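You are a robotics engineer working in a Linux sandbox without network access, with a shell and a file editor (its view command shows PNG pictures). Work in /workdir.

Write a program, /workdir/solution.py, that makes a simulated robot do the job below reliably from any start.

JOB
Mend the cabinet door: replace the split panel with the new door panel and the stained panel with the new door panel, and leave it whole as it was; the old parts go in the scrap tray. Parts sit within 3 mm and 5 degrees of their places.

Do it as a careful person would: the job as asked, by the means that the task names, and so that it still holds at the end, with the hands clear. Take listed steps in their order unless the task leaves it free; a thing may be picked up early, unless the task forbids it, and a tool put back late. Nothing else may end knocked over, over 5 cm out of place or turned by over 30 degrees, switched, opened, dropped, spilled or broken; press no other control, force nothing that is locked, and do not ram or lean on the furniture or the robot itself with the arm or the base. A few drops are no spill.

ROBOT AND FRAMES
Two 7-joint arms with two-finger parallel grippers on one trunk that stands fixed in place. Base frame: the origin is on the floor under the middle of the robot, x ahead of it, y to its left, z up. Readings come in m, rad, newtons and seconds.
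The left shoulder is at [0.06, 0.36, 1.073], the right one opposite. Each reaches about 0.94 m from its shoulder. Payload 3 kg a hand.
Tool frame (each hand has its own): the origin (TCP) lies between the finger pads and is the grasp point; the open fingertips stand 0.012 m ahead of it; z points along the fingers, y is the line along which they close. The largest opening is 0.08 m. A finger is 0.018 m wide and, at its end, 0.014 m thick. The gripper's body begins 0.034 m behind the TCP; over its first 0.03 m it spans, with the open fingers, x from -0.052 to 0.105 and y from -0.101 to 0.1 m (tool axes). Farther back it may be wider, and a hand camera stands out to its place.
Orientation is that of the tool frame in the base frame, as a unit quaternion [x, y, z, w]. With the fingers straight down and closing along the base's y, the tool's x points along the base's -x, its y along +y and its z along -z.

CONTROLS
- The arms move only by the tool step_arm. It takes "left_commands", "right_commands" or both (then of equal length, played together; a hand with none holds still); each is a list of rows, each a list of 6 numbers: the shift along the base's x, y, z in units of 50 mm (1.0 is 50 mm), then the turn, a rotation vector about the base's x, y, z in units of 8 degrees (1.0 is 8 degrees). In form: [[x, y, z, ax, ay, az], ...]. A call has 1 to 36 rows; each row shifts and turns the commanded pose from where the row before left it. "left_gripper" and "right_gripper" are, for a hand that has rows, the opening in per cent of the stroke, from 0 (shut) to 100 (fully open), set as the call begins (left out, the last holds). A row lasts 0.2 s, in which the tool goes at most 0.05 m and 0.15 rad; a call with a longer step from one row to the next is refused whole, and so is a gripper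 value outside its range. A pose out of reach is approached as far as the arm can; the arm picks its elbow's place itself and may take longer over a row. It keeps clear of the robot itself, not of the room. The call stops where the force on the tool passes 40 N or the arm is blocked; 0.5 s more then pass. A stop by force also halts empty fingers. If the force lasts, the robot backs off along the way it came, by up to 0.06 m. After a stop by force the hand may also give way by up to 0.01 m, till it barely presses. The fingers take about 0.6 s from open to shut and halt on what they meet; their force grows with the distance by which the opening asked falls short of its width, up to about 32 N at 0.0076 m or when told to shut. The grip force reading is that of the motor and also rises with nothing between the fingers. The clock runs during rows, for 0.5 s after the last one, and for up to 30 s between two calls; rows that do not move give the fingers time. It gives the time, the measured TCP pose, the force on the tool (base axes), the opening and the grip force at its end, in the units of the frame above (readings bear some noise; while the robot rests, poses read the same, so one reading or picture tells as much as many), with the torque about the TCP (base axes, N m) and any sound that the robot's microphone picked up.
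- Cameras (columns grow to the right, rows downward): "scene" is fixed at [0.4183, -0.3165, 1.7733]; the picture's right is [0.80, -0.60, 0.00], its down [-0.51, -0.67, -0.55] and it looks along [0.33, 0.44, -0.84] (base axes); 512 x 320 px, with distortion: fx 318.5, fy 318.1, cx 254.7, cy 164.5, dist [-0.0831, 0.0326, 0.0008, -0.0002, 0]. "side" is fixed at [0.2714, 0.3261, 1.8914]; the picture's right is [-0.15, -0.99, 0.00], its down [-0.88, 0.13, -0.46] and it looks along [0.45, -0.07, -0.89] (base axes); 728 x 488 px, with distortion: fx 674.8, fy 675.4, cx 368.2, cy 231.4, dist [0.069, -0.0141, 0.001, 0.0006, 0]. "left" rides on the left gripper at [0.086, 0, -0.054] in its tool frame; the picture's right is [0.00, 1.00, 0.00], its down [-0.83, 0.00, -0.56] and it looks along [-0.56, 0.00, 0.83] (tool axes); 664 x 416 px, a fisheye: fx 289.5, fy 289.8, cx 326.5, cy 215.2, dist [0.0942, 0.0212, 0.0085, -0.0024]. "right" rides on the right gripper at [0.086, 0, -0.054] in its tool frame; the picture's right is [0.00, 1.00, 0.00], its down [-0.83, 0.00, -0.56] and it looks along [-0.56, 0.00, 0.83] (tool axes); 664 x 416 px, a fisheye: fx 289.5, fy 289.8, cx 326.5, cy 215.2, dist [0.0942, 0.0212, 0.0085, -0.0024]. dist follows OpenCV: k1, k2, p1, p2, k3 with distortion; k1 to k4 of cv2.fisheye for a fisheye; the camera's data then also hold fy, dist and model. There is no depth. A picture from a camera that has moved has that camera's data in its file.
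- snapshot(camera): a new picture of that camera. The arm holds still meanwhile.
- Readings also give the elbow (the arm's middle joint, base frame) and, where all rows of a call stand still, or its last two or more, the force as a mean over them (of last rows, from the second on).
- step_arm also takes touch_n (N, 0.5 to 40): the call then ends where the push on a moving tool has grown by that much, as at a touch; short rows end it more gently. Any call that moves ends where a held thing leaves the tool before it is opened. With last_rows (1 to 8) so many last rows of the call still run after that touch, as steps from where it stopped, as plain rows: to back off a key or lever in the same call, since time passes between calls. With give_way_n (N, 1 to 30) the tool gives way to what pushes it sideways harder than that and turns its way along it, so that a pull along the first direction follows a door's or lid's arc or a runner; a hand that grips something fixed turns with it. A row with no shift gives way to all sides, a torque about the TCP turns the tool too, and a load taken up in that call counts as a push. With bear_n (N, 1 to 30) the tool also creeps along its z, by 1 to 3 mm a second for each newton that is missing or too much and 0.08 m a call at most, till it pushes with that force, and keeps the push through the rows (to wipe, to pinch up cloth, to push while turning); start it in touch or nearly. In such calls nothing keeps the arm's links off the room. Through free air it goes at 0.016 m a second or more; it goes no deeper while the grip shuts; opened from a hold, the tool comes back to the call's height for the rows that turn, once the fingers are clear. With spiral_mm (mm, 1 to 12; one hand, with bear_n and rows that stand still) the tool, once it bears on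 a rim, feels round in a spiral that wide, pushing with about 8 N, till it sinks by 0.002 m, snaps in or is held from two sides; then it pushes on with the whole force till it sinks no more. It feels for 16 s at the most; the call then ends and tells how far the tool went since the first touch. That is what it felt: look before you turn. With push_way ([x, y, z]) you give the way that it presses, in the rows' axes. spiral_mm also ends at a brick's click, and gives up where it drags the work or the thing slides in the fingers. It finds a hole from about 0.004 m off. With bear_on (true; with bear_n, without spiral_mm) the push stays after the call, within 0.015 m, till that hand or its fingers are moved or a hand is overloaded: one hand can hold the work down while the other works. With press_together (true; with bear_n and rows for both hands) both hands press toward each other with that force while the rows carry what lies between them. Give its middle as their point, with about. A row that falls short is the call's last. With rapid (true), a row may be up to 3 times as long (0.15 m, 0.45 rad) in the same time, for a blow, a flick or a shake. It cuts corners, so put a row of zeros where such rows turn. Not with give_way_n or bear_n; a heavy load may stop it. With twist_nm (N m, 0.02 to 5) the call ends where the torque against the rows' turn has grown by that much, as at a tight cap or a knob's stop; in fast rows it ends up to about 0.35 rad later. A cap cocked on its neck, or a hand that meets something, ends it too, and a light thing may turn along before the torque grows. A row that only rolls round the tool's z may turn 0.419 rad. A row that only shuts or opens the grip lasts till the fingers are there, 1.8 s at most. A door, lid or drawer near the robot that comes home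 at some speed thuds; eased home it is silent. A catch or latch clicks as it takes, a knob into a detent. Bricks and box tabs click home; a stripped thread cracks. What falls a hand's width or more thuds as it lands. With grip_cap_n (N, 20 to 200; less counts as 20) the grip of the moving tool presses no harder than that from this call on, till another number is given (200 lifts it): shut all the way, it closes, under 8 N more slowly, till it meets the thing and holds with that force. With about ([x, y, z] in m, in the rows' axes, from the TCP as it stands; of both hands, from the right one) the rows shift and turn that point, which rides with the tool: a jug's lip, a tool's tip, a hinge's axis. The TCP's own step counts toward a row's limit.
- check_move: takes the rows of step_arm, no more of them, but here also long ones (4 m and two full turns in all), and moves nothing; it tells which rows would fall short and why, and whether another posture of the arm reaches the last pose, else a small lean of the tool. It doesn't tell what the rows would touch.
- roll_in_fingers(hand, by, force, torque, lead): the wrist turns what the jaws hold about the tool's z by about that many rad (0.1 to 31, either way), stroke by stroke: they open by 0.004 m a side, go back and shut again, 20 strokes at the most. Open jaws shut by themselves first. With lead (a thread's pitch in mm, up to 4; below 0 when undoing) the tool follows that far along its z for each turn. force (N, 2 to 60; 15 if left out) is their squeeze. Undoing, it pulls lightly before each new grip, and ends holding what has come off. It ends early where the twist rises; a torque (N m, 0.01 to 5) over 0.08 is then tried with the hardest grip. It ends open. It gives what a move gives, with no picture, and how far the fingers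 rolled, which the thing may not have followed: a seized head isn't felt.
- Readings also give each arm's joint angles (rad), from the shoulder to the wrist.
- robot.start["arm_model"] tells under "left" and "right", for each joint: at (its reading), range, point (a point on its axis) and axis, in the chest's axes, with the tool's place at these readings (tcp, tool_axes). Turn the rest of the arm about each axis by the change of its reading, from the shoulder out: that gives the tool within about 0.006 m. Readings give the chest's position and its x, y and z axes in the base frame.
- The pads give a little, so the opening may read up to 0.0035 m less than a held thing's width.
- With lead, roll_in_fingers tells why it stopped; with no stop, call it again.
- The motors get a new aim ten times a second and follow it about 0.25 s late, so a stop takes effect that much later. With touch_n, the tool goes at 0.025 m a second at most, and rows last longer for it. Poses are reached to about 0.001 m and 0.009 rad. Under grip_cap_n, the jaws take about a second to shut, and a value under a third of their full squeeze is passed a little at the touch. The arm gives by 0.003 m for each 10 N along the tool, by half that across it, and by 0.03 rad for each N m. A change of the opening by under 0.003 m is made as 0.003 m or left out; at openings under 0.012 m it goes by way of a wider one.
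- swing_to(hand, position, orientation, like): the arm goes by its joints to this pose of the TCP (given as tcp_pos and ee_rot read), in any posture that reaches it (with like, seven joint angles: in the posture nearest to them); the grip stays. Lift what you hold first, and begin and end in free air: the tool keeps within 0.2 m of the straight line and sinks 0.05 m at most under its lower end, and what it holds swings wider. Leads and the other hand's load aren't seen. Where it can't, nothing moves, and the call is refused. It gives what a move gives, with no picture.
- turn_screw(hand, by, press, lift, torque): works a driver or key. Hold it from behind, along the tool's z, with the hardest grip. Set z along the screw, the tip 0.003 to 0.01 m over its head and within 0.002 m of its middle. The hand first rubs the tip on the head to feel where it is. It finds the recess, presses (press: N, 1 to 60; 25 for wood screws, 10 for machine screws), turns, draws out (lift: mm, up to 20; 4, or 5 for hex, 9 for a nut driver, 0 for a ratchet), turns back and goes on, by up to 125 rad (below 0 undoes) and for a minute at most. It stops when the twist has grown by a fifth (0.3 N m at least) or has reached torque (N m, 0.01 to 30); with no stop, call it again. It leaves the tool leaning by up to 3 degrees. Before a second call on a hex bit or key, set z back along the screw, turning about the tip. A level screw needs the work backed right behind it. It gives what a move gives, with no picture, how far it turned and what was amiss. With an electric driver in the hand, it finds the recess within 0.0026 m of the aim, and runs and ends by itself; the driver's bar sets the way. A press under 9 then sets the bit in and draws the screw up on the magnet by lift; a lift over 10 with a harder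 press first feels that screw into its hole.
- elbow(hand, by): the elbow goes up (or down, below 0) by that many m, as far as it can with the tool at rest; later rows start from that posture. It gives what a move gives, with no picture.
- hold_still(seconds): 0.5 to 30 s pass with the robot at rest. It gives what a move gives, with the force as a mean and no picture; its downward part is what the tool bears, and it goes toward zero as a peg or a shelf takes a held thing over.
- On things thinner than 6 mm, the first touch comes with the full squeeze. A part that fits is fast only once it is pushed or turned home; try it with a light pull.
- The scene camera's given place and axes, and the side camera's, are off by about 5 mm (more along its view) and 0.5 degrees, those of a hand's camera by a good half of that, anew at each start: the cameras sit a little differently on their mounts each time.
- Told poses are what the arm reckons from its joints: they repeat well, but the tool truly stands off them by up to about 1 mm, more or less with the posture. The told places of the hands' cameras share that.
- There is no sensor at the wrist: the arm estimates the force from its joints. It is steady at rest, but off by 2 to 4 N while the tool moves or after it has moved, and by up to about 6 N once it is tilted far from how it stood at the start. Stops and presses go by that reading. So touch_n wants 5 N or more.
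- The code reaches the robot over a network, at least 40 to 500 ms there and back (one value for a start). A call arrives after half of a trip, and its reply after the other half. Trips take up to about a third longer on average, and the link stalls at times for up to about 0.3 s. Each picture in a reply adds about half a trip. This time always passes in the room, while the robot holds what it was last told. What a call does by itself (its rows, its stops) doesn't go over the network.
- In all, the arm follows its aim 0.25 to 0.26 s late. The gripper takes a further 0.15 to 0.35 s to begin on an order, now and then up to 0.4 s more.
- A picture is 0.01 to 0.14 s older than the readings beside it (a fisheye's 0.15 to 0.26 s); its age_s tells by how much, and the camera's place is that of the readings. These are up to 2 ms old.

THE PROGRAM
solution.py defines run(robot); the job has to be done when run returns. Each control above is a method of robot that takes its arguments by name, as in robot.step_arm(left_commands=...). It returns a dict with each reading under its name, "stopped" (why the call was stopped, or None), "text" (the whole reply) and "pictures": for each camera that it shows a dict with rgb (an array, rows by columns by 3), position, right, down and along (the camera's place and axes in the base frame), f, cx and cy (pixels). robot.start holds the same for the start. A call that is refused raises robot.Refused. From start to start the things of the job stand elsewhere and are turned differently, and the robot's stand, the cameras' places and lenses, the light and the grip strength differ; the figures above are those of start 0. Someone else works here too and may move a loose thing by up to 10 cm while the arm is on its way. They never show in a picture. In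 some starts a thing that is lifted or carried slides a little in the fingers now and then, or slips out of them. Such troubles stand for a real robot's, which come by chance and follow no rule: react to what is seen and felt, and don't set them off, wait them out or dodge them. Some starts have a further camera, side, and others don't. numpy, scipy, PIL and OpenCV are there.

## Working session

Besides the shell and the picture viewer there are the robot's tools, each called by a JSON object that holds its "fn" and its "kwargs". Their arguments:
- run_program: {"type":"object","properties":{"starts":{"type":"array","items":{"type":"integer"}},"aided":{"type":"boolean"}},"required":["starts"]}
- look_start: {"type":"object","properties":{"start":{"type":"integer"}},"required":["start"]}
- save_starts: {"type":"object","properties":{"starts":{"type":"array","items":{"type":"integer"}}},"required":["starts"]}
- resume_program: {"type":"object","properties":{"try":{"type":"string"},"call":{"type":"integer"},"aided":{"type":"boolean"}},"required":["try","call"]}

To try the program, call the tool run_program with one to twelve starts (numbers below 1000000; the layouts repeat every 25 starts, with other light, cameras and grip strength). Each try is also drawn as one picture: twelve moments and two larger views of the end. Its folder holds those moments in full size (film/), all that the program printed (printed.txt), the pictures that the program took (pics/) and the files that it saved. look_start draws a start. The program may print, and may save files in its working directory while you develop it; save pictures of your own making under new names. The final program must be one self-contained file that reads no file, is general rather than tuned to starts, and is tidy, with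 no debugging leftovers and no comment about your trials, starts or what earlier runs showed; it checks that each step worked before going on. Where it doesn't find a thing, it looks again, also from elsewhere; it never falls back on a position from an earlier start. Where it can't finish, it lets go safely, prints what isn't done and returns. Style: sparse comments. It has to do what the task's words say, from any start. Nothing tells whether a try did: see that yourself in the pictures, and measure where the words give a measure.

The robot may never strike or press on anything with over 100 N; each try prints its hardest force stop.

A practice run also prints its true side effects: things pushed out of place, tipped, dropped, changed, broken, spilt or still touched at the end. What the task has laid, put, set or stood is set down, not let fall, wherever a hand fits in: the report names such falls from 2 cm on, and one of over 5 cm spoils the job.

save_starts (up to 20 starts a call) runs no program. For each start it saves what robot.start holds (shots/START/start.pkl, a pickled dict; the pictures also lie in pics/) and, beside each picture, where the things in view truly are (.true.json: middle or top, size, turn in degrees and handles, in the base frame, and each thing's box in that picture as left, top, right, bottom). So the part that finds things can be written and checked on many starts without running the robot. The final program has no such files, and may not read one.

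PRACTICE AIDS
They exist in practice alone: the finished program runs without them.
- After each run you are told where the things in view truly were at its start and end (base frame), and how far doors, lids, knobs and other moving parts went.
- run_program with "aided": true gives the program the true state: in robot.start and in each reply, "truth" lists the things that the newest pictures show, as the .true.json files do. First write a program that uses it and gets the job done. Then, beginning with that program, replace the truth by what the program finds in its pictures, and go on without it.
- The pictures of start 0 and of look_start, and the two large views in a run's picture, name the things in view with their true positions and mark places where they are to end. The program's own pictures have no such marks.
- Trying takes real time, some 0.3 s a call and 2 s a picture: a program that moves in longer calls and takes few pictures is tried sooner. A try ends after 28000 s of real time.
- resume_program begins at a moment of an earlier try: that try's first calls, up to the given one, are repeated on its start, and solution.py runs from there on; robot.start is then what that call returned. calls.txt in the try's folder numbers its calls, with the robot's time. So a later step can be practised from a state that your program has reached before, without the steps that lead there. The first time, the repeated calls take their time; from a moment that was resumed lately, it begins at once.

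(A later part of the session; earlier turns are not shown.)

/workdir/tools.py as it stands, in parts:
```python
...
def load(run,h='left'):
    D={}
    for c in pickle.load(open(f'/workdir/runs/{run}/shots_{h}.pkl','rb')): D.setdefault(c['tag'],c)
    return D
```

```bash
cd /workdir; cat src/e_hand.py src/e2_fallen.py
```

```text
# ---------------------------------------------------------------- handling

FINGERTIP = 0.0135
SPARE = 0.022
PEG_GRIP = shift(-0.0125, 0, 0.003) @ DOWN


def grips_from_top(top, width, depths, offsets, tilts):
    """Grips on the faces of an upright part, as (tool pose, width), the deepest and straightest first."""
    def cost(choice):
        depth, offset, tilt, yaw = choice
        return -250 * depth + 50 * abs(offset) + abs(tilt - 0.1) / 15 + yaw / 400

    return [(turn("z", yaw) @ shift(0, offset, top - depth) @ turn("x", tilt) @ ALONG, width)
            for depth, offset, tilt, yaw in sorted(product(depths, offsets, tilts, (0, 180)), key=cost)]


def peg_grip(yaw, tilt):
    """A grip on a lying peg. A slanting one squares the peg up as the fingers shut."""
    slant, tip = abs(np.sin(np.radians(yaw))), np.radians(tilt)
    x, width = (-0.0125, 0.0148) if slant < 0.1 else (-0.009, 0.023) if slant < 0.9 else (0.0005, 0.04)
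    return shift(x, 0, FINGERTIP * np.cos(tip) + 0.009 * abs(np.sin(tip)) - PEG_REST) @ turn("z", yaw) @ turn("y", tilt) @ DOWN, width


PEG_GRIPS = [peg_grip(yaw, tilt) for tilt in (0, -30, 30, -45, 45) for yaw in (0, 180, 90, -90, 30, -30, 150, -150, 50, -50, 130, -130)]
EDGE_GRIPS = [(turn("z", 180) @ shift(-0.0055, offset) @ turn("z", 15) @ turn("y", -90) @ ALONG, 0.041) for offset in (0, -0.015, 0.015)]
RAIL_GRIPS = grips_from_top(0.0205, 0.021, (0.025, 0.018, 0.012), (0, 0.03, -0.03), (0, 20, -20)) + EDGE_GRIPS
PANEL_GRIPS = grips_from_top(PANEL_HALF[2], 0.012, (0.027, 0.023, 0.018, 0.012), (0, 0.012, -0.012, 0.02, -0.02), (0, 12, 20, -12))


class Handler(Scene):
    """Picking parts up and putting them down."""

    def suits(self, tool, gap, ignore=(), stretch=0.71, margin=0.001):
        return all(self.arm.reaches(T, stretch) and self.room_at(T, gap, ignore) > margin
                   for T in (tool, tool @ shift(z=-0.02), tool @ shift(z=-0.05)))

    def facings(self, part, seat, grip, width, margin=0.001, ways=(0, 180)):
        """The ways round in which a grip lets the hand take a part to its seat."""
        seat = raised(self.door @ seat, 0.04 * (width > 0.03))  # Under a rail's edge a finger needs room.
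        return [T for T in turns(ways) if self.suits(seat @ T @ grip, width + SPARE, [part], margin=margin)]

    def choose(self, part, seat=None):
        """The best grip, if any, that is clear and within reach where the part lies, and at its seat if one is given."""
        if part.solids is PEG:
            if part.base is self.frame:
                return PEG_GRIP, 0.0145
            grips = PEG_GRIPS
        else:
            grips = RAIL_GRIPS if part.solids is RAIL else PANEL_GRIPS
            twins = turns((0, 180), "x", (0, 180) if part.solids is PANEL else (0,))
            part.pose = max((part.pose @ twin for twin in twins), key=lambda T: 4 * T[2, 2] - 2 * T[0, 2] + T[0, 0] + T[2, 0])
        for way, (stretch, margin), (grip, width) in product((0, 180), ((0.69, 0.004), (0.708, 0.004), (0.708, 0.002)), grips):
            if (self.suits(part.pose @ grip, width + SPARE, [part], stretch, 0.002)
                    and (seat is None or self.facings(part, seat, grip, width, margin, [way]))):
                return grip, width
        return None

    def take(self, part, grip, width):
        """Count a part as held if the shut fingers stand as far apart as it is wide."""
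        if abs(self.arm.gap - width) < 0.003:
            part.base, part.local, self.held, self.held_gap = self.arm, inv(grip), part, self.arm.gap
        return self.held is part

    def grasp(self, part, seat=None):
        def plan():
            choice = self.choose(part, seat)
            if not choice:
                raise Miss("a part lies where the fingers cannot take it")
            return choice

        def hover():
            grip, width = plan()
            return part.pose @ grip @ shift(z=-0.065), width + SPARE

        arm = self.arm
        self.find(part)
        view = self.approach(part.base or part, hover)
        if part.base is self.stand and share(fit([(view, part)], {part: (0.7, 5, 0.5, 0, 0.7, 0.7)}, self.things)) < 0.35:
            self.lose(part)
            raise Miss("a new panel is not in the stand")
        if part.base is self.frame and part.solids is PEG:
            self.standing_out(part, view)
        grip, width = plan()
        tool = part.pose @ grip
        note('grip', mm(grip @ inv(ALONG)), width)
        arm.travel(tool @ shift(z=-0.04), pace=0.01, opening=width + SPARE)
        if arm.move(tool, pace=0.004, touch_n=9):
            arm.grip(0)
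            if self.take(part, grip, width):
                return
            if arm.gap < 0.003:
                self.lose(part)
        arm.grip(width + SPARE)
        arm.travel(tool @ shift(z=-0.065), pace=0.01)
        raise Miss("the fingers missed the part")

    def pick(self, part, seat=None):
        """Have a part in the hand, clear of everything."""
        if self.held is not part:
            self.grasp(part, seat)
            if not self.shove(raised(part.pose, self.clear_height(part, part.pose)), pace=0.006):
                raise Miss("a part caught as it was lifted")

    def shove(self, *goals, **options):
        """Move the held part through some poses. True if nothing stopped it."""
        done = self.arm.move(*[goal @ inv(self.held.local) for goal in goals], **options)
        self.check_grip()
        return done

    def bring(self, goal):
        local = self.held.local
        self.go(goal @ inv(local))
        if self.held.local is not local:
            self.go(goal @ inv(self.held.local))

    def let_go(self, base=None):
        self.held.rest_on(base)
        self.held = None
        self.arm.grip(self.arm.gap + SPARE)
        self.arm.travel(self.arm.aim @ shift(z=-0.06), pace=0.01)

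    def resting_places(self, part):
        if part.solids is PANEL:
            return [self.stand.pose @ seat @ T for T in turns((0, 180)) for seat in STAND_SEATS]
        if part.solids is RAIL:
            stance = shift(z=0.021) if self.arm.gap < 0.03 else shift(z=0.0105) @ turn("y", -90)
            return [self.bench @ shift(-0.123, y) @ T @ stance for T in turns((0, 180)) for y in (0, -0.03, 0.03, -0.06, 0.06, -0.09, 0.09)]
        side = SIDES[self.pegs.index(part)]
        return [self.bench @ shift(x, side * y, PEG_REST) for x in (-0.08, -0.122) for y in (0.12, 0.08, 0.16, 0.05, 0.2)]

    def set_down(self):
        """Put the held part on the first of its resting places that is free."""
        part, arm = self.held, self.arm

        def tool_at(place):
            tool = place @ inv(part.local)
            return raised(tool, max(0, self.bench[2, 3] + FINGERTIP - tool[2, 3]))

        for place in self.resting_places(part):
            if self.room_for(part, place) < (0.0005 if part.solids is PANEL else 0.004) or not self.suits(tool_at(place), arm.gap + SPARE):
                continue
            above = raised(place, self.clear_height(part, place))
            self.bring(above)
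            if part.solids is not PANEL:
                self.gauge([self.look()])
            tool = tool_at(place)
            if arm.move(above @ inv(part.local), raised(tool, 0.01), pace=0.005, touch_n=8):
                arm.move(tool, pace=0.002, touch_n=7)
            self.check_grip()
            if arm.pose[2, 3] > tool[2, 3] + 0.004:
                self.shove(above, pace=0.005)
                continue
            self.let_go()
            part.pose = place
            score = self.match(part, [self.look()])
            note('match set', round(score, 2), mm(inv(place) @ part.pose))
            if score < 0.5:
                self.hunt(part)
            return
        raise Trouble("there is no free place to put a part down")

    def standing_out(self, peg, view):
        """How far a peg in the door stands out of its seat."""
        seat = PEG_SEATS[self.pegs.index(peg)]
        score = best_fit(peg, self.berths(peg), lambda: share(fit([(view, peg)], {peg: (3, 0, 0, 0, 0, 0)}, self.things)))
        note('peg out', round(score, 2), mm(inv(seat) @ peg.local)[0])
        if score < 0.3:
            self.lose(peg)
            raise Miss("a peg is not in its hole")
        return seat[0, 3] - peg.local[0, 3]

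    def stand_down(self):
        """Put down whatever is held, and take the hand away."""
        arm = self.arm
        with suppress(Trouble):
            if self.held:
                self.set_down()
        with suppress(Trouble):
            if self.held:
                arm.move(raised(arm.aim, self.bench[2, 3] - arm.aim[2, 3]), pace=0.004, touch_n=6)
                self.let_go()
            arm.travel(raised(arm.aim, max(0, 1.08 - arm.aim[2, 3])), pace=0.02)


# ---------------------------------------------------------------- parts that have fallen flat

def leaning(y, z, degrees):
    return shift(0, y, z) @ turn("x", degrees) @ DOWN


# Tool poses over a lying panel. One finger holds a long edge down while the other prises the opposite edge up;
# then the hand rights itself, and the panel comes to stand between the fingers.
HINGE = shift(0, -0.043, -0.006)
PRISE = [HINGE @ turn("x", angle) @ inv(HINGE) @ leaning(0.006, 0.015, -3.3) for angle in np.linspace(0, 40, 8)]
RIGHT = [leaning(*step) for step in ((-0.025, 0.056, 39), (-0.03, 0.063, 35), (-0.033, 0.067, 25), (-0.035, 0.069, 12),
                                     (-0.036, 0.069, -2), (-0.034, 0.059, -6))]
SCOOPED = RIGHT[-1] @ shift(z=0.016) @ turn("x", 90) @ turn("y", 90)
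PRESSES = [turn("z", yaw) @ shift(near, 0, height) @ turn("y", tilt) @ DOWN
           for tilt, near, height in ((0, 0, 0.0105), (20, 0.008, 0.013), (32, 0.018, 0.0137)) for yaw in range(0, 360, 20)]


class Retriever(Handler):
    """Getting hold of parts that have fallen flat."""

    def thickness(self, part):
        return 0.012 if part.solids is PANEL else 0.021

    def stance(self, part):
        """The opening of the fingers as they press on a part."""
        return 0.04 if part.solids is PANEL else 0.012

    def inland(self, pose):
        """How far a pose lies from the bench's edges."""
        return np.linalg.norm((self.brink - pose[:3, 3])[:, :2], axis=1).min(initial=1)

    def footprint(self, pose):
        """Axes on the bench under a lying part, with x along the part's z."""
        pose = pose @ turn("z", 180 * (pose[2, 0] > 0)) @ turn("y", -90)
        return raised(level(pose), self.bench[2, 3] - pose[2, 3])

    def flattened(self, part, pose):
        return self.footprint(pose) @ shift(z=self.thickness(part) / 2) @ turn("y", 90)

    def free(self, arm, part, tool, gap, margin):
        """Whether a hand can work at a pose close to the bench."""
        if not (arm.reaches(tool, 0.712 - margin) and arm.reaches(raised(tool, 0.05), 0.712 - margin)):
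            return False
        body = arm.body(tool, gap)
        return room(body, self.without(part)) > margin and room_among(body, self.clutter) > margin

    def scoops(self, arm, panel, pose, margin):
        """The ways to scoop a lying panel up: the tool poses, and the panel's pose at their end."""
        for offset, edge, spin in product((0, 0.022, -0.022), turns((0, 180)), turns((0, 180))):
            axes = self.footprint(pose) @ edge
            path = [axes @ shift(offset) @ T @ spin for T in PRISE + RIGHT]
            if self.inland(axes @ HINGE) > 0.035 and all(self.free(arm, panel, path[k], gap, margin)
                                                         for k, gap in ((7, 0.06), (0, 0.08), (10, 0.02), (13, 0.02))):
                yield path, axes @ SCOOPED

    def takeable(self, arm, part, pose, margin):
        if part.solids is PANEL:
            return any(self.scoops(arm, part, pose, margin))
        return any(self.free(arm, part, self.flattened(part, pose) @ turn("z", 180) @ grip, width + SPARE, margin)
                   and self.facings(part, RAIL_SEAT, grip, width) for grip, width in EDGE_GRIPS)

    def pressing(self, part, pose, press):
        """The tool pose with the fingertips on the middle of a lying part."""
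        return raised(self.footprint(pose), pose[2, 3] - self.bench[2, 3] + self.thickness(part) / 2) @ press

    def way_out(self, part, arms):
        """An arm, and the shortest way over the bench to where the part lies flat and that arm can take it."""
        start, flat = part.pose, self.lies_flat(part)
        step, twists = (0.015, (-1, 0, 1)) if part.solids is PANEL else (0.01, (0,))
        queue, ways = [(2 * k, (k, 0, 0, 0), None, -1) for k in range(len(arms))], {None: []}
        while queue:
            cost, node, parent, least = heappop(queue)
            if node in ways:
                continue
            arm, (k, x, y, twist) = arms[node[0]], node
            pose = shift(*start[:3, 3] + [step * x, step * y, 0]) @ turn("z", 15 * twist) @ shift(*-start[:3, 3]) @ start
            gap = min(self.room_for(part, pose), room_among([Thing(part.solids, pose)], self.clutter))
            if gap < least or self.inland(pose) < min(self.inland(start), 0.025 if part.solids is RAIL else 0.045):
                continue
            ways[node] = ways[parent] + [pose]
            if not any(self.free(arm, part, self.pressing(part, pose, press), self.stance(part), 0.004) for press in PRESSES):
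                continue
            if parent and (self.takeable(arm, part, pose, 0.007) if flat else self.room_for(part, self.flattened(part, pose)) > 0.006):
                return arm, ways[node]
            for dx, dy, turned in product((-1, 0, 1), (-1, 0, 1), twists):
                if abs(twist + turned) < 7:
                    heappush(queue, (cost + np.linalg.norm((dx, dy, turned)), (k, x + dx, y + dy, twist + turned), node,
                                     min(0.004, gap - 0.0005)))
        raise Trouble("a fallen part is out of reach")

    def lies_flat(self, part):
        return abs(part.pose[2, 0]) > 0.99 and part.pose[2, 3] < self.bench[2, 3] + self.thickness(part) / 2 + 0.005

    def drag(self, part, arm, way):
        """Press on a lying part and slide it as far along its way as one hold allows."""
        def stretch(press):
            return list(takewhile(lambda tool: self.free(arm, part, tool, self.stance(part), 0.004),
                                  (self.pressing(part, pose, press) for pose in way)))

        press = max(PRESSES, key=lambda press: len(stretch(press)))
        path = stretch(press)
        note('locate drag', arm.name, len(way), len(path), mm(inv(DOWN) @ press), mm(self.footprint(way[0])), mm(self.footprint(way[len(path) - 1])))
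        self.work_with(arm)
        self.approach(part, lambda: (raised(self.pressing(part, part.pose, press), 0.05), self.stance(part)))
        first = self.pressing(part, part.pose, press)
        if apart(first, path[0])[0] > 0.015:
            return
        arm.travel(raised(first, 0.015), pace=0.01)
        arm.move(raised(first, -0.006), pace=0.002, touch_n=7)
        before, under = self.flattened(part, part.pose), inv(arm.pose)
        arm.move(*[raised(tool, arm.aim[2, 3] - tool[2, 3]) for tool in path[1:]], pace=0.006, wait=1, bear_n=10, push_way=[0, 0, -1])
        after, arm.aim = self.flattened(part, arm.pose @ under @ before), arm.pose
        arm.travel(raised(arm.aim, 0.05), pace=0.01)
        view = self.look()
        lagging = [blend(after, before, lag) for lag in (0, 0.15, 0.3, 0.6)]
        guesses = lagging + [shift(*after[:3, 3] - T[:3, 3]) @ T for T in lagging[1:]]
        if best_fit(part, guesses, lambda: self.match(part, [view], (8, 8, 2, 3, 3, 8)), 0.75) < 0.58:
            self.hunt(part)

    def scoop(self, panel, arm):
        """Raise a lying panel on to a long edge, and take it by the other one."""
        def plan():
            for margin in 0.006, 0.003, 0.001:
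                for found in self.scoops(arm, panel, panel.pose, margin):
                    return found
            raise Miss("there is no room to scoop a panel up")

        self.work_with(arm)
        self.approach(panel, lambda: (raised(plan()[0][0], 0.05), 0.08))
        path, standing = plan()
        note('locate scoop', arm.name, mm(path[0]))
        arm.travel(raised(path[0], 0.02), pace=0.01, grip_cap_n=20)
        if (arm.move(path[0], pace=0.002, wait=1) and arm.move(opening=0, wait=6)
                and arm.move(*path[1:len(PRISE)], pace=0.002) and arm.gap > 0.02):
            arm.move(*path[len(PRISE):-1], pace=0.0015, wait=1)
        if 0.003 < arm.gap < 0.02:
            arm.grip(0.022)
            arm.move(path[-1], pace=0.003)
            arm.move(opening=0, wait=5, grip_cap_n=200)
            if self.take(panel, inv(standing) @ path[-1], 0.012):
                self.shove(raised(panel.pose, 0.03), pace=0.006)
                return
        arm.move(opening=0.08, wait=4, grip_cap_n=200)
        arm.travel(raised(arm.aim, 0.05), pace=0.01)
        raise Miss("a lying panel did not come up")

    def hooks(self, panel):
        """The ways to tip a leaning panel up on its foot with one finger: the tool poses, and the grip that ends them."""
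        for under, twist, yaw, offset in product((6.5, 4.5), turns([0], "x", (0, 90)), (0, 180), (0, 0.015, -0.015)):
            top = (abs(twist[:3, :3]) @ PANEL_HALF)[2]
            twin = max((twist @ T for T in turns((0, 180), "x", (0, 180))), key=lambda T: (panel.pose @ T)[2, [0, 2]].sum())
            foot, grip = panel.pose @ twin @ shift(z=-top), turn("z", yaw) @ shift(0, offset, top - 0.025) @ ALONG
            rise = np.degrees(np.arctan2(foot[2, 0], foot[2, 2])) - 27
            last = foot @ turn("y", rise) @ shift(z=top) @ grip
            ledge = carry(last, [0, 0.02 * np.sign(-grip[0, 1]), PAD_Z[0]])
            path = [shift(*carry(foot @ turn("y", angle), [-0.003, grip[1, 3], 2 * top - 0.007]) - ledge) @ last
                    for angle in np.linspace(-under, rise, 5)]
            if 5 < rise < 52 and abs(foot[2, 1]) < 0.3 and self.suits(path[0], 0.04, stretch=0.7) and self.suits(last, 0.04, [panel]):
                yield path + [path[-1] @ shift(z=0.0135), last], twin @ grip

    def hook(self, panel):
        def plan():
            for found in self.hooks(panel):
                return found
            raise Miss("there is no room to tip a panel up")

        arm = self.arm
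        self.approach(panel, lambda: (plan()[0][0] @ shift(z=-0.06), 0.04))
        path, grip = plan()
        note('locate hook', mm(path[0]))
        arm.travel(path[0] @ shift(z=-0.035), pace=0.01)
        if arm.move(*path[:-1], pace=0.003, touch_n=10):
            arm.move(path[-1], pace=0.005, opening=0, wait=4)
            if self.take(panel, grip, 0.012):
                self.shove(raised(panel.pose, 0.03), pace=0.006)
                return
        arm.grip(0.04)
        arm.travel(arm.aim @ shift(z=-0.06), pace=0.01)
        raise Miss("a leaning panel did not come up")

    def crosswise(self):
        """Whether the held panel is held by a long edge."""
        return abs(self.held.local[2, 1]) > 0.8

    def swings(self, panel, seat):
        """Tool poses that stand a panel on its long edge near the bench's front, and then go round to its short edge."""
        spots = [self.bench @ shift(BENCH_EDGE + 0.075, y) @ turn("z", yaw) for y in np.arange(0.44, -0.3, -0.03) for yaw in (0, 180)]
        for spot, (grip, width), twin in product(spots, PANEL_GRIPS, turns((0, 180), "x", (0, 180))):
            held = inv(panel.local @ twin)
            pose = spot @ shift(z=PANEL_HALF[1]) @ turn("z", 90) @ turn("x", -90 * np.sign(held[1, 2]))
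            first, last = pose @ held, pose @ grip
            corner = shift(*last[:3, 3] - first[:3, 3]) @ first
            if (held[0, 1] * grip[0, 1] > 0 and last[2, 3] - pose[2, 3] > 0.019 and grip[2, 3] > 0.031 and last[0, 2] > 0.7 and last[2, 2] < 0.01
                    and self.room_for(panel, pose) > 0.02 and self.facings(panel, seat, grip, width, 0.003)
                    and all(self.suits(T, 0.022, stretch=0.7, margin=0.004) for T in (first, blend(corner, last, 0.5), last))):
                yield first, corner, last, grip

    def turn_upright(self, panel, seat):
        for first, corner, last, grip in self.swings(panel, seat):
            note('locate swing', mm(first), mm(last), mm(grip @ inv(ALONG)))
            self.go(raised(first, 0.02))
            self.arm.move(raised(first, -0.008), pace=0.002, touch_n=6)
            self.check_grip()
            self.arm.grip(0.02)
            self.arm.move(corner, pace=0.005)
            self.arm.travel(last)
            self.arm.grip(0)
            panel.local, self.held_gap = inv(grip), self.arm.gap
            self.shove(raised(panel.pose, 0.04), pace=0.006)
            return
        raise Trouble("there is no free place to turn a panel round")

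    def find_groove(self, rail):
        """Tell a lying rail's lower edge by the notches beside its tenons."""
        vote = 0
        for end in SIDES:
            hovers = [self.footprint(rail.pose) @ shift(0, end * 0.13, z) @ T @ DOWN for z in (0.08, 0.14, 0.22) for T in turns((0, 180))]
            for tool in [T for T in hovers if self.suits(T, 0.08, margin=0.01)][:1]:
                self.go(tool, 0.08)
                view = self.look()
                self.match(rail, [view])
                red = 2 * cv2.resize(view.map("red"), None, None, 1, 1)[1::3, 1::3] - 1
                for sign, twin in zip(SIDES, turns([0], "x", (0, 180))):
                    shown = view.backdrop(self.without(rail) + [Thing(RAIL, rail.pose @ twin)])[1] == "red"
                    vote += sign * np.sum(red * shown[:red.shape[0], :red.shape[1]])
                note('locate groove', round(vote, 1))
        rail.pose = rail.pose @ turn("x", 180 * (vote < 0))

    def retrieve(self, part, seat):
        """Scoop a fallen panel up, or bring a fallen rail to where it can be gripped."""
        arms = [self.cell.left] + [self.cell.right] * (part in self.panels)
        for _ in range(8):
            if self.lies_flat(part):
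                part.pose = self.flattened(part, part.pose)
            if part.solids is RAIL and abs(part.pose[2, 2]) < 0.7:
                self.find_groove(part)
            elif part.solids is RAIL:
                part.pose = part.pose @ turn("x", 180 * (part.pose[2, 2] < 0))
            if part.solids is PANEL and any(self.hooks(part)):
                return self.hook(part)
            if self.choose(part, seat):
                return
            for arm in arms:
                if part.solids is PANEL and self.lies_flat(part) and self.takeable(arm, part, part.pose, 0.003):
                    return self.scoop(part, arm)
            self.drag(part, *self.way_out(part, arms))

    def pick(self, part, seat=None):
        self.find(part)
        if part.base is None and part.solids is not PEG:
            self.retrieve(part, seat)
        super().pick(part, seat)
        if part in self.spares and self.crosswise():
            self.turn_upright(part, seat)
```

```bash
cd /workdir; cat src/f_job.py; cat lg.sh brief.sh dr.sh
```

```text
# ---------------------------------------------------------------- the job

LEAN = 30
SWAY = (0.0012, 0, 0), (0, 0.0012, 0)


class Job(Retriever):
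    def persist(self, step, *arguments):
        """Carry a step out, from wherever an earlier attempt left things."""
        for attempt in range(8):
            try:
                if not self.held:
                    self.work_with(self.cell.left)
                return step(*arguments, attempt)
            except Miss as miss:
                note('MISS', step.__name__, miss)
                last = miss
        raise Trouble(last)

    def aside(self, attempt):
        """A different small offset for each attempt at a narrow fit."""
        return 0.0012 * np.array([(0, 0), (0.5, -1), (-0.5, 1), (0, 0), (-1, -0.5), (1, 0.5), (0, -2), (0, 2)][attempt])

    def find_damage(self, attempt):
        """The seats of the split and the stained panel."""
        view = self.look_at_front((0, 0.04, -0.04)[attempt % 3])
        marks = [marking(view, panel) for panel in self.panels]
        note('marks', np.round(marks, 3), 'door', mm(self.door), 'mounts', mm(self.arm.mount.pose), mm(self.eye.mount.pose))
        sound, split, stained = np.argsort(marks)
        if not marks[sound] < MARKED < marks[split]:
            raise Miss("the damaged panels cannot be told from the sound one")
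        return split, stained

    # Opening the door

    def in_hole(self, peg):
        if peg is not self.held:
            self.find(peg)
            x, y, z = carry(inv(self.frame.pose @ PEG_SEATS[self.pegs.index(peg)]), peg.pose[:3, 3])
            peg.rest_on(self.frame if x > -0.02 and np.hypot(y, z) < 0.006 else None)
        return peg.base is self.frame

    def draw_peg(self, peg, attempt):
        if self.in_hole(peg):
            self.grasp(peg)
            if not self.shove(self.door @ PEG_SEATS[self.pegs.index(peg)] @ shift(-0.032), pace=0.003):
                self.let_go(self.frame)
                raise Miss("a peg does not come out")
        self.pick(peg)
        self.set_down()

    def lift_rail(self, attempt):
        self.find(self.rail)
        if self.held or self.rail.pose[2, 3] > self.bench[2, 3] + 0.07:
            self.pick(self.rail)
            self.set_down()

    def line_up(self, seat, attempt):
        """Bring the held part over its seat and measure it there. Gives its pose when seated, if the hand fits there."""
        part = self.held

        def fitting():
            return self.facings(part, seat, inv(part.local), self.arm.gap)

        facing = (fitting() + [np.eye(4)])[0]
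        self.bring(raised(self.door @ seat @ facing, self.clear_height(part, self.door @ seat, 0.028)))
        self.inspect(attempt)
        if not any(np.allclose(T, facing) for T in fitting()):
            self.set_down()
            raise Miss("the part had shifted in the fingers")
        return self.frame.pose @ seat @ facing

    def scrap_places(self, half):
        """Where the foot of a panel with these half sizes can go in the tray, the best place first."""
        tray = self.tray.pose @ turn("z", 180 * (self.tray.pose[0, 0] < 0))
        taken = np.array([carry(inv(tray), p.pose[:3, 3])[1] for p in self.panels if p.base is self.tray])
        rows = sorted((0.047, 0, -0.047, 0.024, -0.024), key=lambda y: np.maximum(0, 0.09 - abs(y - taken)).sum())
        for yaw, y, x in product((0, -10, -20, 10, 20), rows, (0.066, 0.058, 0.035)):
            foot = shift(x, y, TRAY_FLOOR + 0.012 * any(abs(y - taken) < 0.042 + half[1])) @ turn("z", yaw)
            if (abs(carry(foot, lattice((0, -2 * half[2] - 0.01), (-half[1], half[1]), 0))) < (0.082, 0.095, 1)).all():
                yield tray @ foot

    def lay_down_path(self, foot, local, height, low):
        """Tool poses: with the panel leaning on its foot, then as the open lower finger lets it sink."""
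        path = [foot @ shift(z=0.002) @ turn("y", -LEAN) @ shift(z=height / 2) @ inv(local)]
        start = inv(foot) @ path[0]
        ledge = carry(start, [0, 0.04 * np.sign(-start[0, 1]), PAD_Z[0]])
        radius, first = np.hypot(ledge[0], ledge[2]), np.arctan2(-ledge[0], ledge[2])
        for angle in np.linspace(first, np.arccos(low / radius), 4)[1:]:
            path.append(foot @ shift(-radius * np.sin(angle) - ledge[0], 0, radius * np.cos(angle) - ledge[2]) @ start)
        pivot = foot @ shift(-radius * np.sin(angle), 0, radius * np.cos(angle))
        overhang = max(height - radius, 0)
        return path + [pivot @ shift(-0.013 - overhang, 0, 0.002) @ turn("y", 7) @ inv(pivot) @ path[-1]]

    def hanging_panel(self):
        """The held panel's pose in the hand and its half sizes, with its z towards the edge that is held; and that twist."""
        twist = turn("x", 90 * self.crosswise())
        twins = [self.held.local @ twist @ T for T in turns((0, 180), "x", (0, 180))]
        return min(twins, key=lambda T: T[2, 2] - self.arm.side * T[0, 1]), abs(twist[:3, :3]) @ PANEL_HALF, twist

    def carry_low(self):
        """Carry the held panel along the door's front, just above the bench and leaning over the rail."""
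        def lane(y, lift=0.0):
            local, half, _ = self.hanging_panel()
            return self.bench @ shift(-0.078, y, 0.028 + lift) @ turn("y", -LEAN) @ shift(z=half[2]) @ inv(local)

        panel, first = self.held, np.clip(carry(inv(self.bench), self.held.pose[:3, 3])[1], -0.13, 0.1)
        self.approach(self.rail, lambda: [lane(first, 0.05)])
        path = [lane(y) for y in np.linspace(first, -0.13, 9)]
        if all(self.suits(T, self.arm.gap, margin=0.004) and self.room_for(panel, T @ panel.local) > 0.004 for T in path):
            note('lane')
            self.arm.travel(path[0], path[-1], pace=0.03)
            self.check_grip()
        self.go(lane(-0.25, 0.04))

    def scrap_plan(self):
        """The tool's path that lays the held panel in the tray, and where the panel will then lie."""
        local, half, twist = self.hanging_panel()
        for stretch, low, foot in product((0.7, 0.71), (0.029, 0.033, 0.04, 0.05), list(self.scrap_places(half))):
            path = self.lay_down_path(foot, local, 2 * half[2], low)
            if (all(self.arm.reaches(T, stretch) for T in path + [raised(path[0], 0.08)])
                    and all(self.room_at(T, 0.08, ignore=self.panels) > 0.002 for T in path)):
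                note('locate scrap', low, mm(inv(self.tray.pose) @ foot), stretch)
                return path, foot @ shift(0.0145 - half[2], 0, PANEL_HALF[0]) @ turn("y", -90) @ twist
        raise Trouble("the scrap tray is out of reach")

    def in_tray(self, panel):
        self.find(panel)
        inside = panel is not self.held and (abs(carry(inv(self.tray.pose), panel.pose[:3, 3])) < (0.06, 0.08, 0.04)).all()
        if inside:
            panel.rest_on(self.tray)
        return inside

    def scrap(self, index, attempt):
        panel, seat = self.panels[index], PANEL_SEATS[index]
        if self.in_tray(panel):
            return
        self.pick(panel)
        if np.linalg.norm((panel.pose - self.door @ seat)[:2, 3]) < 0.02:
            self.inspect(attempt)
            self.go(shift(-0.07, 0, self.door[2, 3] + 0.072 - self.arm.aim[2, 3]) @ self.arm.aim)
        if carry(inv(self.bench), panel.pose[:3, 3])[1] > -0.18:
            self.carry_low()
        self.approach(self.tray, lambda: [raised(self.scrap_plan()[0][0], 0.065)])
        arm, (path, lying) = self.arm, self.scrap_plan()
        if arm.move(raised(path[0], 0.012), pace=0.01, touch_n=8):
            arm.move(path[0], pace=0.002, touch_n=6)
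        self.check_grip()
        note('feed tray', round(1000 * (arm.pose[2, 3] - path[0][2, 3]), 1))
        if arm.pose[2, 3] > path[0][2, 3] + 0.03:
            arm.travel(raised(path[0], 0.08), pace=0.01)
            raise Miss("the panel does not come down in the tray")
        panel.rest_on(None)
        self.held = None
        for opening in 0.03, 0.055, 0.08:
            arm.move(opening=opening, wait=1)
        arm.move(*path[1:], pace=0.004, touch_n=10, wait=2)
        arm.travel(raised(arm.aim, 0.09), pace=0.02)
        view = self.look()
        score = best_fit(panel, [shift(x) @ lying for x in (0, 0.01, -0.015)], lambda: self.match(panel, [view], (8, 8, 3, 5, 5, 6)), 0.75)
        note('match tray', round(score, 2), mm(inv(lying) @ panel.pose))
        if score < 0.45:
            self.lose(panel)
        if not self.in_tray(panel):
            raise Miss("an old panel is not in the tray")

    # Closing it

    def settle(self, seat, goal, height, slack):
        """Let go of the held part if it is down in its seat; otherwise take it out again."""
        part = self.held
        short = part.pose[2, 3] - goal[2, 3]
        note('feed short', round(short * 1000, 1))
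        if short > slack:
            self.shove(raised(part.pose, height - short), pace=0.005)
            raise Miss("the part caught on its way in")
        if self.arm.gap > 0.03:  # The lower fingertip lets the rail down in front of the panels.
            self.arm.grip(self.arm.gap + 0.008)
            back = self.arm.aim @ shift(z=-0.014)
            self.arm.move(back, raised(back, -0.018), pace=0.003, touch_n=8)
        self.let_go(self.frame)
        part.local = seat

    def seated(self, part, seat, view):
        """Whether a view of the door's front shows a part down in its seat."""
        score = best_fit(part, [self.frame.pose @ raised(seat, height) for height in (0, 0.007, 0.016)],
                         lambda: share(fit([(view, part)], {part: (0, 0.5, 4, 2, 0, 0)}, self.things)))
        distance, angle = apart(seat, part.local)
        note('seated', round(score, 2), mm(inv(seat) @ part.local))
        if score < 0.35:
            self.lose(part)
        return score >= 0.35 and distance < 0.0035 and angle < 3

    def fit_panel(self, panel, index, attempt):
        seat = PANEL_SEATS[index]
        self.pick(panel, seat)
        goal, side = self.line_up(seat, attempt), np.sign(seat[1, 3])
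        # The panel's foot passes the stile's top, the muntins' tops and the end of the stile's slot.
        entries = [(0.149, 0.141, 0), (0.113, 0.106, 0.0003), (0.106, 0.098, -0.0008)] if side else [(0.113, 0.104, 0)]
        aim, path = shift(*self.aside(attempt)) @ goal, []
        for top, bottom, y in entries:
            path += [shift(0, side * y, top) @ aim] + wiggle(shift(0, side * y, top) @ aim, shift(0, side * y, bottom) @ aim, *SWAY)
        self.arm.travel(raised(path[0], 0.005) @ inv(panel.local), pace=0.01)
        self.shove(*path, raised(aim, -0.0015), pace=0.003, touch_n=9)
        self.settle(seat, goal, entries[0][0] + 0.005, 0.0045)
        if not self.seated(panel, seat, self.look_at_front(seat[1, 3])):
            raise Miss("a new panel is not down in its seat")
        panel.local = seat

    def fit_rail(self, attempt):
        rail = self.rail
        self.pick(rail, RAIL_SEAT)
        goal = self.line_up(RAIL_SEAT, attempt)
        aim = shift(self.aside(attempt)[0]) @ self.frame.pose @ RAIL_SEAT
        facing, short = inv(self.frame.pose @ RAIL_SEAT) @ goal, 0.028 * (self.arm.gap > 0.03)

        def pose(y, height, tilt):
            return aim @ shift(0, y, height) @ turn("x", tilt) @ facing

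        # One end goes in first and is drawn against its stile, which lines the other end up.
        self.arm.travel(pose(0.003, 0.059, 3) @ inv(rail.local), pace=0.01)
        if self.shove(*wiggle(pose(0.003, 0.055, 3), pose(0.003, 0.046, 3), *SWAY), pose(0.003, 0.042, 3), pace=0.002, touch_n=9):
            self.shove(pose(-0.0018, 0.042, 3), pace=0.0006, touch_n=6)
            y = carry(inv(aim), rail.pose[:3, 3])[1] - 0.0005
            note('rail y', round(y * 1000, 1))
            self.shove(*wiggle(pose(y, 0.042, 3), pose(y, 0.035, 0), SWAY[0], (0, 0, 0)), pose(y + 0.0005, short - 0.0015, 0),
                       pace=0.002, touch_n=12)
        self.gauge([self.look()])
        self.settle(RAIL_SEAT, raised(goal, short), 0.06 - short, 0.002)
        if not self.seated(rail, RAIL_SEAT, self.look_at_front()):
            raise Miss("the rail is not down in its seat")
        rail.local = RAIL_SEAT

    def start_peg(self, peg):
        """Take a peg from the bench and push it into its hole as far as the grip will."""
        arm, seat = self.arm, PEG_SEATS[self.pegs.index(peg)]
        self.pick(peg)
        if apart(peg.local, inv(PEG_GRIP))[1] > 20:
            self.set_down()
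            raise Miss("a peg had to be taken anew")
        self.bring(self.door @ seat @ shift(-0.036))
        self.gauge([self.look()])
        hole = self.frame.pose @ seat

        def depth():
            return carry(inv(hole), peg.pose[:3, 3])[0]

        def along(distance):
            return shift(*distance * hole[:3, 0]) @ peg.pose

        arm.travel(hole @ shift(-0.025) @ inv(peg.local), pace=0.006)
        self.shove(*wiggle(hole @ shift(-0.022), hole @ shift(-0.011), SWAY[1], (0, 0, 0.0012)), hole @ shift(-0.008), pace=0.002, touch_n=9)
        for _ in range(2):
            if depth() < -0.0105:
                arm.move(wait=2, bear_n=9, spiral_mm=3, push_way=hole[:3, 0].tolist())
        self.check_grip()
        note('peg depth', round(depth() * 1000, 1))
        if depth() < -0.0115:
            self.shove(along(-0.032 - depth()), pace=0.004)
            raise Miss("a peg does not enter its hole")
        self.shove(along(0.003 - depth()), pace=0.0015, touch_n=12)
        note('snap', arm.heard("snap"))
        self.shove(along(-0.0015), pace=0.003)
        self.let_go(self.frame)

    def fit_peg(self, peg, attempt):
        arm, seat = self.arm, PEG_SEATS[self.pegs.index(peg)]
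        if not self.in_hole(peg):
            self.start_peg(peg)
        above = raised(self.door @ seat @ PEG_GRIP, 0.055)
        self.go(above, 0.036)
        # The side of the shut fingers presses it home.
        home, back = self.frame.pose @ seat @ shift(-0.029, 0, 0.003), self.standing_out(peg, self.look()) + 0.008
        self.go(home @ shift(-back, 0, 0.03) @ DOWN, 0)
        if arm.move(home @ shift(-back) @ DOWN, pace=0.004, touch_n=8):
            arm.move(home @ shift(0.009) @ DOWN, pace=0.0015, touch_n=28)
            note('snap', arm.heard("snap"))
        arm.travel(home @ shift(-back, 0, 0.01) @ DOWN, pace=0.005)
        self.go(above, 0.036)
        if self.standing_out(peg, self.look()) > 0.0015:
            raise Miss("a peg does not go home")

    def check_door(self, attempt):
        view = self.look_at_front((0, 0.04, -0.04)[attempt % 3], 0.14)
        marks = [marking(view, Thing(PANEL, self.frame.pose @ seat)) for seat in PANEL_SEATS]
        note('marks', np.round(marks, 3))
        if max(marks) > MARKED:
            raise Miss("a panel in the door does not look sound")

    def steps(self):
        """The job's steps, as (what it is, method, arguments)."""
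        split, stained = self.persist(self.find_damage)
        first, second = sorted(self.spares, key=lambda p: p.pose[0, 3])
        return [("draw the first peg", self.draw_peg, self.pegs[0]),
                ("draw the second peg", self.draw_peg, self.pegs[1]),
                ("lift the rail off", self.lift_rail),
                ("scrap the split panel", self.scrap, split),
                ("fit the first new panel", self.fit_panel, first, split),
                ("scrap the stained panel", self.scrap, stained),
                ("fit the second new panel", self.fit_panel, second, stained),
                ("put the rail back", self.fit_rail),
                ("put the first peg back", self.fit_peg, self.pegs[0]),
                ("put the second peg back", self.fit_peg, self.pegs[1]),
                ("check the door", self.check_door)]

    def mend(self):
        steps = [("find the parts and mend the door",)]
        try:
            self.persist(self.survey)
            steps = self.steps()
            while steps:
                name, step, *arguments = steps[0]
                try:
                    self.persist(step, *arguments)
                except Trouble as trouble:
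                    if step != self.scrap or self.held or self.panels[arguments[0]].base:
                        raise
                    print(f"Not done: {name}, because {trouble}.")  # The door can be closed all the same.
                steps.pop(0)
        except Trouble as trouble:
            self.stand_down()
            print(f"Stopped because {trouble}. Not done: {', '.join(step[0] for step in steps)}.")


def run(robot):
    Job(robot).mend()
#!/bin/bash
# lg.sh RUN [from [to]] : log without plain travels
awk -v a=${2:-0} -v b=${3:-99999} '/^#/{n=substr($1,2)+0} n>=a&&n<=b' runs/$1/log.txt | sed 's/ hardest press of base, trunk or arm so far: [0-9]* N//; s/stopped in row [0-9]* ([a-z]* hand): the force on the tool changed.*/TOUCH/; s/; the commanded.*//; s/:[0-9]*//g; s/<persist//' | awk '!/^#/ || !/travel<go|travel<inspect/ || /stopped|leant|heard/' | sed 's/  */ /g' | cut -c1-170
#!/bin/bash
# compact lines per run
for r in "$@"; do echo "== $r $(cat runs/$r/printed.txt | head -3 | cut -c1-120 | tr '\n' ' ')"; awk '/^#/{n=$1; if($0~/passed its limit|held thing/) print "  ",n,"FORCE/LOST",$3; next} /^(MISS|DROP)/{print "  ",n,$0} /^snap/{s=s substr($2,1,1)} /^peg out/{s=s " " $4 " "} /^feed/{f=f " " $3} /^gauge/{if(!g||$2<g)g=$2} /^match (set|tray)/{if(!ms||$3<ms)ms=$3; next} /^match/{if(!m||$3<m)m=$3} /^seated/{if(!se||$2<se)se=$2} /^locate (brown|red|pale)/{print "  ",n,$0} END{print "   pegs",s,"| short",f,"| min gauge",g,"match",m,"set",ms,"seated",se}' runs/$r/log.txt | sed 's/  */ /g' | cut -c1-200; done
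#!/bin/bash
for r in "$@"; do r=$(basename $r); echo "== $r $(head -c 150 runs/$r/printed.txt)"; grep -h "^DROP\|^locate\|^MISS\|^lane\|passed its limit\|^match tray.*\[" runs/$r/log.txt | grep -v "locate t\|locate scrap" | sed 's/  */ /g' | cut -c1-110 | head -${N:-14}; done
```

```bash
cd /workdir; ./lg.sh 048_start3 | tail -70 | cut -c1-220
```

```text
#28 56s move<travel<let_go l [0.6176, 0.4099, 0.8115] F [-0.4, 1.5, -1.3] g 0.0358
match set 0.85 [ 0.4 3.1 -0.1 0. 0. -0.1]
match red 1 0.6 0.1
peg out 0.83 0.0
grip [-12.5 0. 3. 0. 0. 90. ] 0.0145
#32 63s move<travel<grasp l [0.6867, 0.1313, 0.9531] F [0.5, 1.1, 1.4] g 0.0358
#33 65s move<grasp<draw_peg l [0.6869, 0.1312, 0.9133] F [1.7, 0.6, 0.9] g 0.0358
#34 67s move<grip<grasp l [0.6868, 0.1313, 0.9132] F [1.4, 0.5, 0.8] g 0.0138
#35 70s move<shove<draw_peg l [0.6548, 0.1316, 0.9131] F [1.0, 0.9, -0.2] g 0.0138 heard pop
gauge 0.76 [ 1. -0. -0.5 0. -1. -0.2]
#38 77s move<set_down<draw_peg l [0.616, 0.1701, 0.7621] F [0.5, 0.4, 0.7] g 0.0138
#39 78s move<set_down<draw_peg l [0.6165, 0.1703, 0.7526] F [0.0, 0.7, 1.1] g 0.0138
#40 80s move<grip<let_go l [0.6165, 0.1703, 0.7526] F [0.0, 0.8, 0.6] g 0.0358
#41 82s move<travel<let_go l [0.6176, 0.171, 0.812] F [0.4, 0.7, -1.1] g 0.0358
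match set 0.8 [-1.2 3.2 -0.1 0. 0. 0.2]
match red 1 0.6 0.0
grip [ 0. 0. -4.5 0. 0. 0. ] 0.021
#45 90s move<travel<grasp l [0.7099, 0.2895, 0.9453] F [-0.1, 0.9, -0.1] g 0.0429
#46 92s move<grasp<pick l [0.7103, 0.2896, 0.9056] F [-0.1, 0.9, 0.1] g 0.0429
#47 94s move<grip<grasp l [0.7102, 0.2896, 0.9054] F [-0.2, 0.4, 0.0] g 0.0211
#48 97s move<shove<pick l [0.7102, 0.2897, 0.9708] F [-0.1, 1.0, -2.7] g 0.0211
gauge 0.79 [ 0.2 -0.2 0.8 0.3 0.1 -0.1]
#51 103s move<set_down<lift_rail l [0.5869, 0.2902, 0.7648] F [0.4, 0.7, -0.6] g 0.0211
#52 104s move<set_down<lift_rail l [0.5866, 0.2905, 0.755] F [1.1, 1.0, -0.7] g 0.0211
#53 107s move<grip<let_go l [0.5865, 0.2901, 0.7551] F [0.8, 1.3, 0.0] g 0.0429
#54 109s move<travel<let_go l [0.5865, 0.2906, 0.8144] F [0.1, 0.4, -1.6] g 0.0429
match set 0.92 [-0.3 -1.6 0.2 0. 0. -0.1]
match red 1 1.3 0.0
grip [ -0. -20. 27.5 0. 0. 180. ] 0.012
#59 120s move<travel<grasp l [0.7098, 0.3719, 0.908] F [0.5, 1.1, 0.3] g 0.0339
#60 123s move<grasp<pick l [0.7093, 0.3718, 0.8689] F [0.8, 1.2, 0.5] g 0.0339
#61 125s move<grip<grasp l [0.7093, 0.3718, 0.8689] F [1.0, 1.5, 0.7] g 0.0122
#62 131s move<shove<pick l [0.7094, 0.3719, 1.0338] F [0.0, -0.2, -2.8] g 0.0122
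gauge 0.7 [-0.1 -1. 0.6 0.3 -0. -0.1]
match red 0.82 1.3 0.0
lane
#72 156s move<travel<carry_low l [0.5908, 0.294, 0.8372] F [-1.1, 2.8, 0.8] g 0.0122
#73 158s move<travel<carry_low l [0.5903, 0.2147, 0.8377] F [-1.0, 2.8, 2.2] g 0.0198
#74 160s move<travel<carry_low l [0.5907, 0.2147, 0.8385] F [-0.2, 3.0, 3.4] g 0.0054
DROP scrap the split panel [0.5907, 0.2147, 0.8385] 0.0054
locate scrap 0.029 [66. 47. 6. 0. 0. 0.] 0.7
#79 168s move<go<approach l [0.626, 0.0443, 0.9258] F [0.3, 0.9, -0.1] g 0.0051
MISS scrap the arm did not get where it was sent
locate scrap 0.029 [66. 47. 6. 0. 0. 0.] 0.7
#83 172s move<go<approach l [0.6459, 0.0356, 0.9278] F [-0.5, 1.1, 0.5] g 0.0051
MISS scrap the arm did not get where it was sent
locate scrap 0.029 [66. 47. 6. 0. 0. 0.] 0.7
#87 175s move<go<approach l [0.6589, 0.0291, 0.9301] F [-0.6, 1.9, 0.6] g 0.0051
MISS scrap the arm did not get where it was sent
locate scrap 0.029 [66. 47. 6. 0. 0. 0.] 0.7
#91 179s move<go<approach l [0.6675, 0.0251, 0.9331] F [-0.3, 1.1, 0.0] g 0.0051
MISS scrap the arm did not get where it was sent
locate scrap 0.029 [66. 47. 6. 0. 0. 0.] 0.7
#95 183s move<go<approach l [0.674, 0.0223, 0.9364] F [-0.6, 2.0, 0.0] g 0.0051
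MISS scrap the arm did not get where it was sent
locate scrap 0.029 [66. 47. 6. 0. 0. 0.] 0.7
#99 187s move<go<approach l [0.68, 0.0194, 0.9401] F [-1.3, 1.7, 0.4] g 0.0051
MISS scrap the arm did not get where it was sent
locate scrap 0.029 [66. 47. 6. 0. 0. 0.] 0.7
#103 191s move<go<approach l [0.6848, 0.0174, 0.943] F [-0.1, 1.3, 0.6] g 0.0051
MISS scrap the arm did not get where it was sent
locate scrap 0.029 [66. 47. 6. 0. 0. 0.] 0.7
#107 195s move<go<approach l [0.6901, 0.0146, 0.9435] F [-0.4, 1.2, 0.6] g 0.0051
MISS scrap the arm did not get where it was sent
#108 200s move<stand_down<mend l [0.6907, 0.0149, 0.86] F [-0.3, 0.4, 1.0] g 0.0051 TOUCH
#109 202s move<grip<let_go l [0.6906, 0.0147, 0.86] F [-0.5, 0.3, 1.3] g 0.0272
#110 204s move<travel<let_go l [0.6543, 0.028, 0.9061] F [0.0, 1.0, 1.6] g 0.0272
#111 206s move<travel<stand_down l [0.6534, 0.0286, 1.0019] F [-0.7, 1.4, 0.6] g 0.0272
#112 207s move<travel<stand_down l [0.6526, 0.0291, 1.0085] F [-0.4, 1.1, 1.1] g 0.0272
#113 208s move<travel<stand_down l [0.6517, 0.0288, 1.0147] F [0.7, 1.9, 0.6] g 0.0272
```

```bash
cd /workdir; awk '/^#/{n=substr($1,2)+0} n>=74&&n<=84' runs/048_start3/log.txt | cut -c1-330; python3 - <<'E'
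import pickle
L=[]
with open('runs/048_start3/log.pkl','rb') as f:
    while True:
        try: L.append(pickle.load(f))
        except EOFError: break
for i in range(74,83):
    e=L[i]; print(i+1,e['control'],e['where'][:3], len(e['args'].get('left_commands',[])), e['stopped'], e['left_joint angles'], e['left_ee_rot'])
print(L[76]['text'])
E
```

```text
#74 160s move:609<travel:620<carry_low:1537 l [0.5907, 0.2147, 0.8385] F [-0.2, 3.0, 3.4] g 0.0054
DROP scrap the split panel [0.5907, 0.2147, 0.8385] 0.0054
#75 163s move:609<travel:620<go:769 l [0.5898, 0.059, 0.9017] F [-0.1, 2.4, 0.5] g 0.0051
locate scrap 0.029 [66. 47.  6.  0.  0.  0.] 0.7
#76 164s move:609<travel:620<go:769 l [0.6038, 0.0535, 0.9215] F [-1.0, 2.2, 1.1] g 0.0051
#77 165s move:609<travel:620<go:769 l [0.6154, 0.0484, 0.9185] F [0.5, 2.0, 1.0] g 0.0051
#78 166s move:609<travel:620<go:769 l [0.6266, 0.0437, 0.9164] F [-0.7, 1.0, 1.6] g 0.0051
#79 168s move:609<go:771<approach:929 l [0.626, 0.0443, 0.9258] F [0.3, 0.9, -0.1] g 0.0051
MISS scrap the arm did not get where it was sent
locate scrap 0.029 [66. 47.  6.  0.  0.  0.] 0.7
#80 169s move:609<travel:620<go:769 l [0.6356, 0.0401, 0.9214] F [-0.7, 0.8, 1.1] g 0.0051
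#81 170s move:609<travel:620<go:769 l [0.6415, 0.0369, 0.9197] F [-1.0, 1.1, 0.8] g 0.0051
#82 170s move:609<travel:620<go:769 l [0.6465, 0.0345, 0.919] F [-0.7, 1.4, 1.1] g 0.0051
#83 172s move:609<go:771<approach:929 l [0.6459, 0.0356, 0.9278] F [-0.5, 1.1, 0.5] g 0.0051
MISS scrap the arm did not get where it was sent
locate scrap 0.029 [66. 47.  6.  0.  0.  0.] 0.7
#84 173s move:609<travel:620<go:769 l [0.651, 0.0329, 0.9247] F [-0.9, 1.6, -0.1] g 0.0051
75 step_arm ['dropping', 'move:609', 'travel:620'] 11 None [0.634, 0.613, 0.101, 1.688, 2.36, -0.572, -3.395] [0.683, 0.683, 0.185, 0.181]
76 step_arm ['dropping', 'move:609', 'travel:620'] 10 None [0.705, 0.613, -0.037, 1.595, 2.585, -0.565, -3.649] [0.694, 0.67, 0.182, 0.19]
77 step_arm ['dropping', 'move:609', 'travel:620'] 7 None [0.641, 0.641, 0.038, 1.553, 2.541, -0.567, -3.663] [0.704, 0.658, 0.178, 0.197]
78 step_arm ['dropping', 'move:609', 'travel:620'] 7 None [0.565, 0.667, 0.133, 1.525, 2.466, -0.567, -3.663] [0.717, 0.643, 0.176, 0.205]
79 step_arm ['dropping', 'move:609', 'go:771'] 3 None [0.564, 0.644, 0.138, 1.539, 2.45, -0.569, -3.649] [0.716, 0.642, 0.18, 0.209]
80 step_arm ['dropping', 'move:609', 'travel:620'] 7 None [0.518, 0.675, 0.192, 1.504, 2.416, -0.567, -3.663] [0.723, 0.633, 0.176, 0.215]
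81 step_arm ['dropping', 'move:609', 'travel:620'] 6 None [0.504, 0.689, 0.211, 1.491, 2.388, -0.56, -3.663] [0.727, 0.625, 0.178, 0.221]
82 step_arm ['dropping', 'move:609', 'travel:620'] 6 None [0.457, 0.71, 0.274, 1.47, 2.344, -0.576, -3.663] [0.733, 0.619, 0.176, 0.222]
83 step_arm ['dropping', 'move:609', 'go:771'] 3 None [0.461, 0.684, 0.269, 1.494, 2.334, -0.565, -3.646] [0.73, 0.618, 0.179, 0.229]
clock: 165.3
left_tcp_pos: [0.6154, 0.0484, 0.9185]
left_ee_rot: [0.704, 0.658, 0.178, 0.197]
left_contact_force: [0.5, 2.0, 1.0]
left_ft_torque: [-0.19, 0.15, -0.13]
left_finger_gap: 0.0051
left_grasp_force: 44.7
left_joint angles: [0.641, 0.641, 0.038, 1.553, 2.541, -0.567, -3.663]
left_elbow: [0.2629, 0.205, 1.2771]
left hand out of reach, approached as far as the arm can: row 2 (row 2: joint 6, 7 at its end (1 is at the shoulder); short by 0.038 m and 0.087 rad)
right_tcp_pos: [0.3596, -0.2603, 1.12]
right_ee_rot: [-0.172, 0.97, 0.031, 0.171]
right_contact_force: [0.0, -1.1, 3.3]
right_ft_torque: [0.28, 0.14, 0.21]
right_finger_gap: 0.08
right_grasp_force: 0.1
right_joint angles: [0.452, -1.044, -0.126, 2.869, -0.136, 0.965, 0.077]
right_elbow: [-0.144, -0.4712, 1.3028]
left joints allow a turn about the tool's z of: [0.0, -5.934]
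chest position: [0.0001, 0.0001, 1.0729]
chest axes: [[1.0, 0.0, 0.0], [0.0, 1.0, 0.0], [0.0, 0.0, 1.0]]
```

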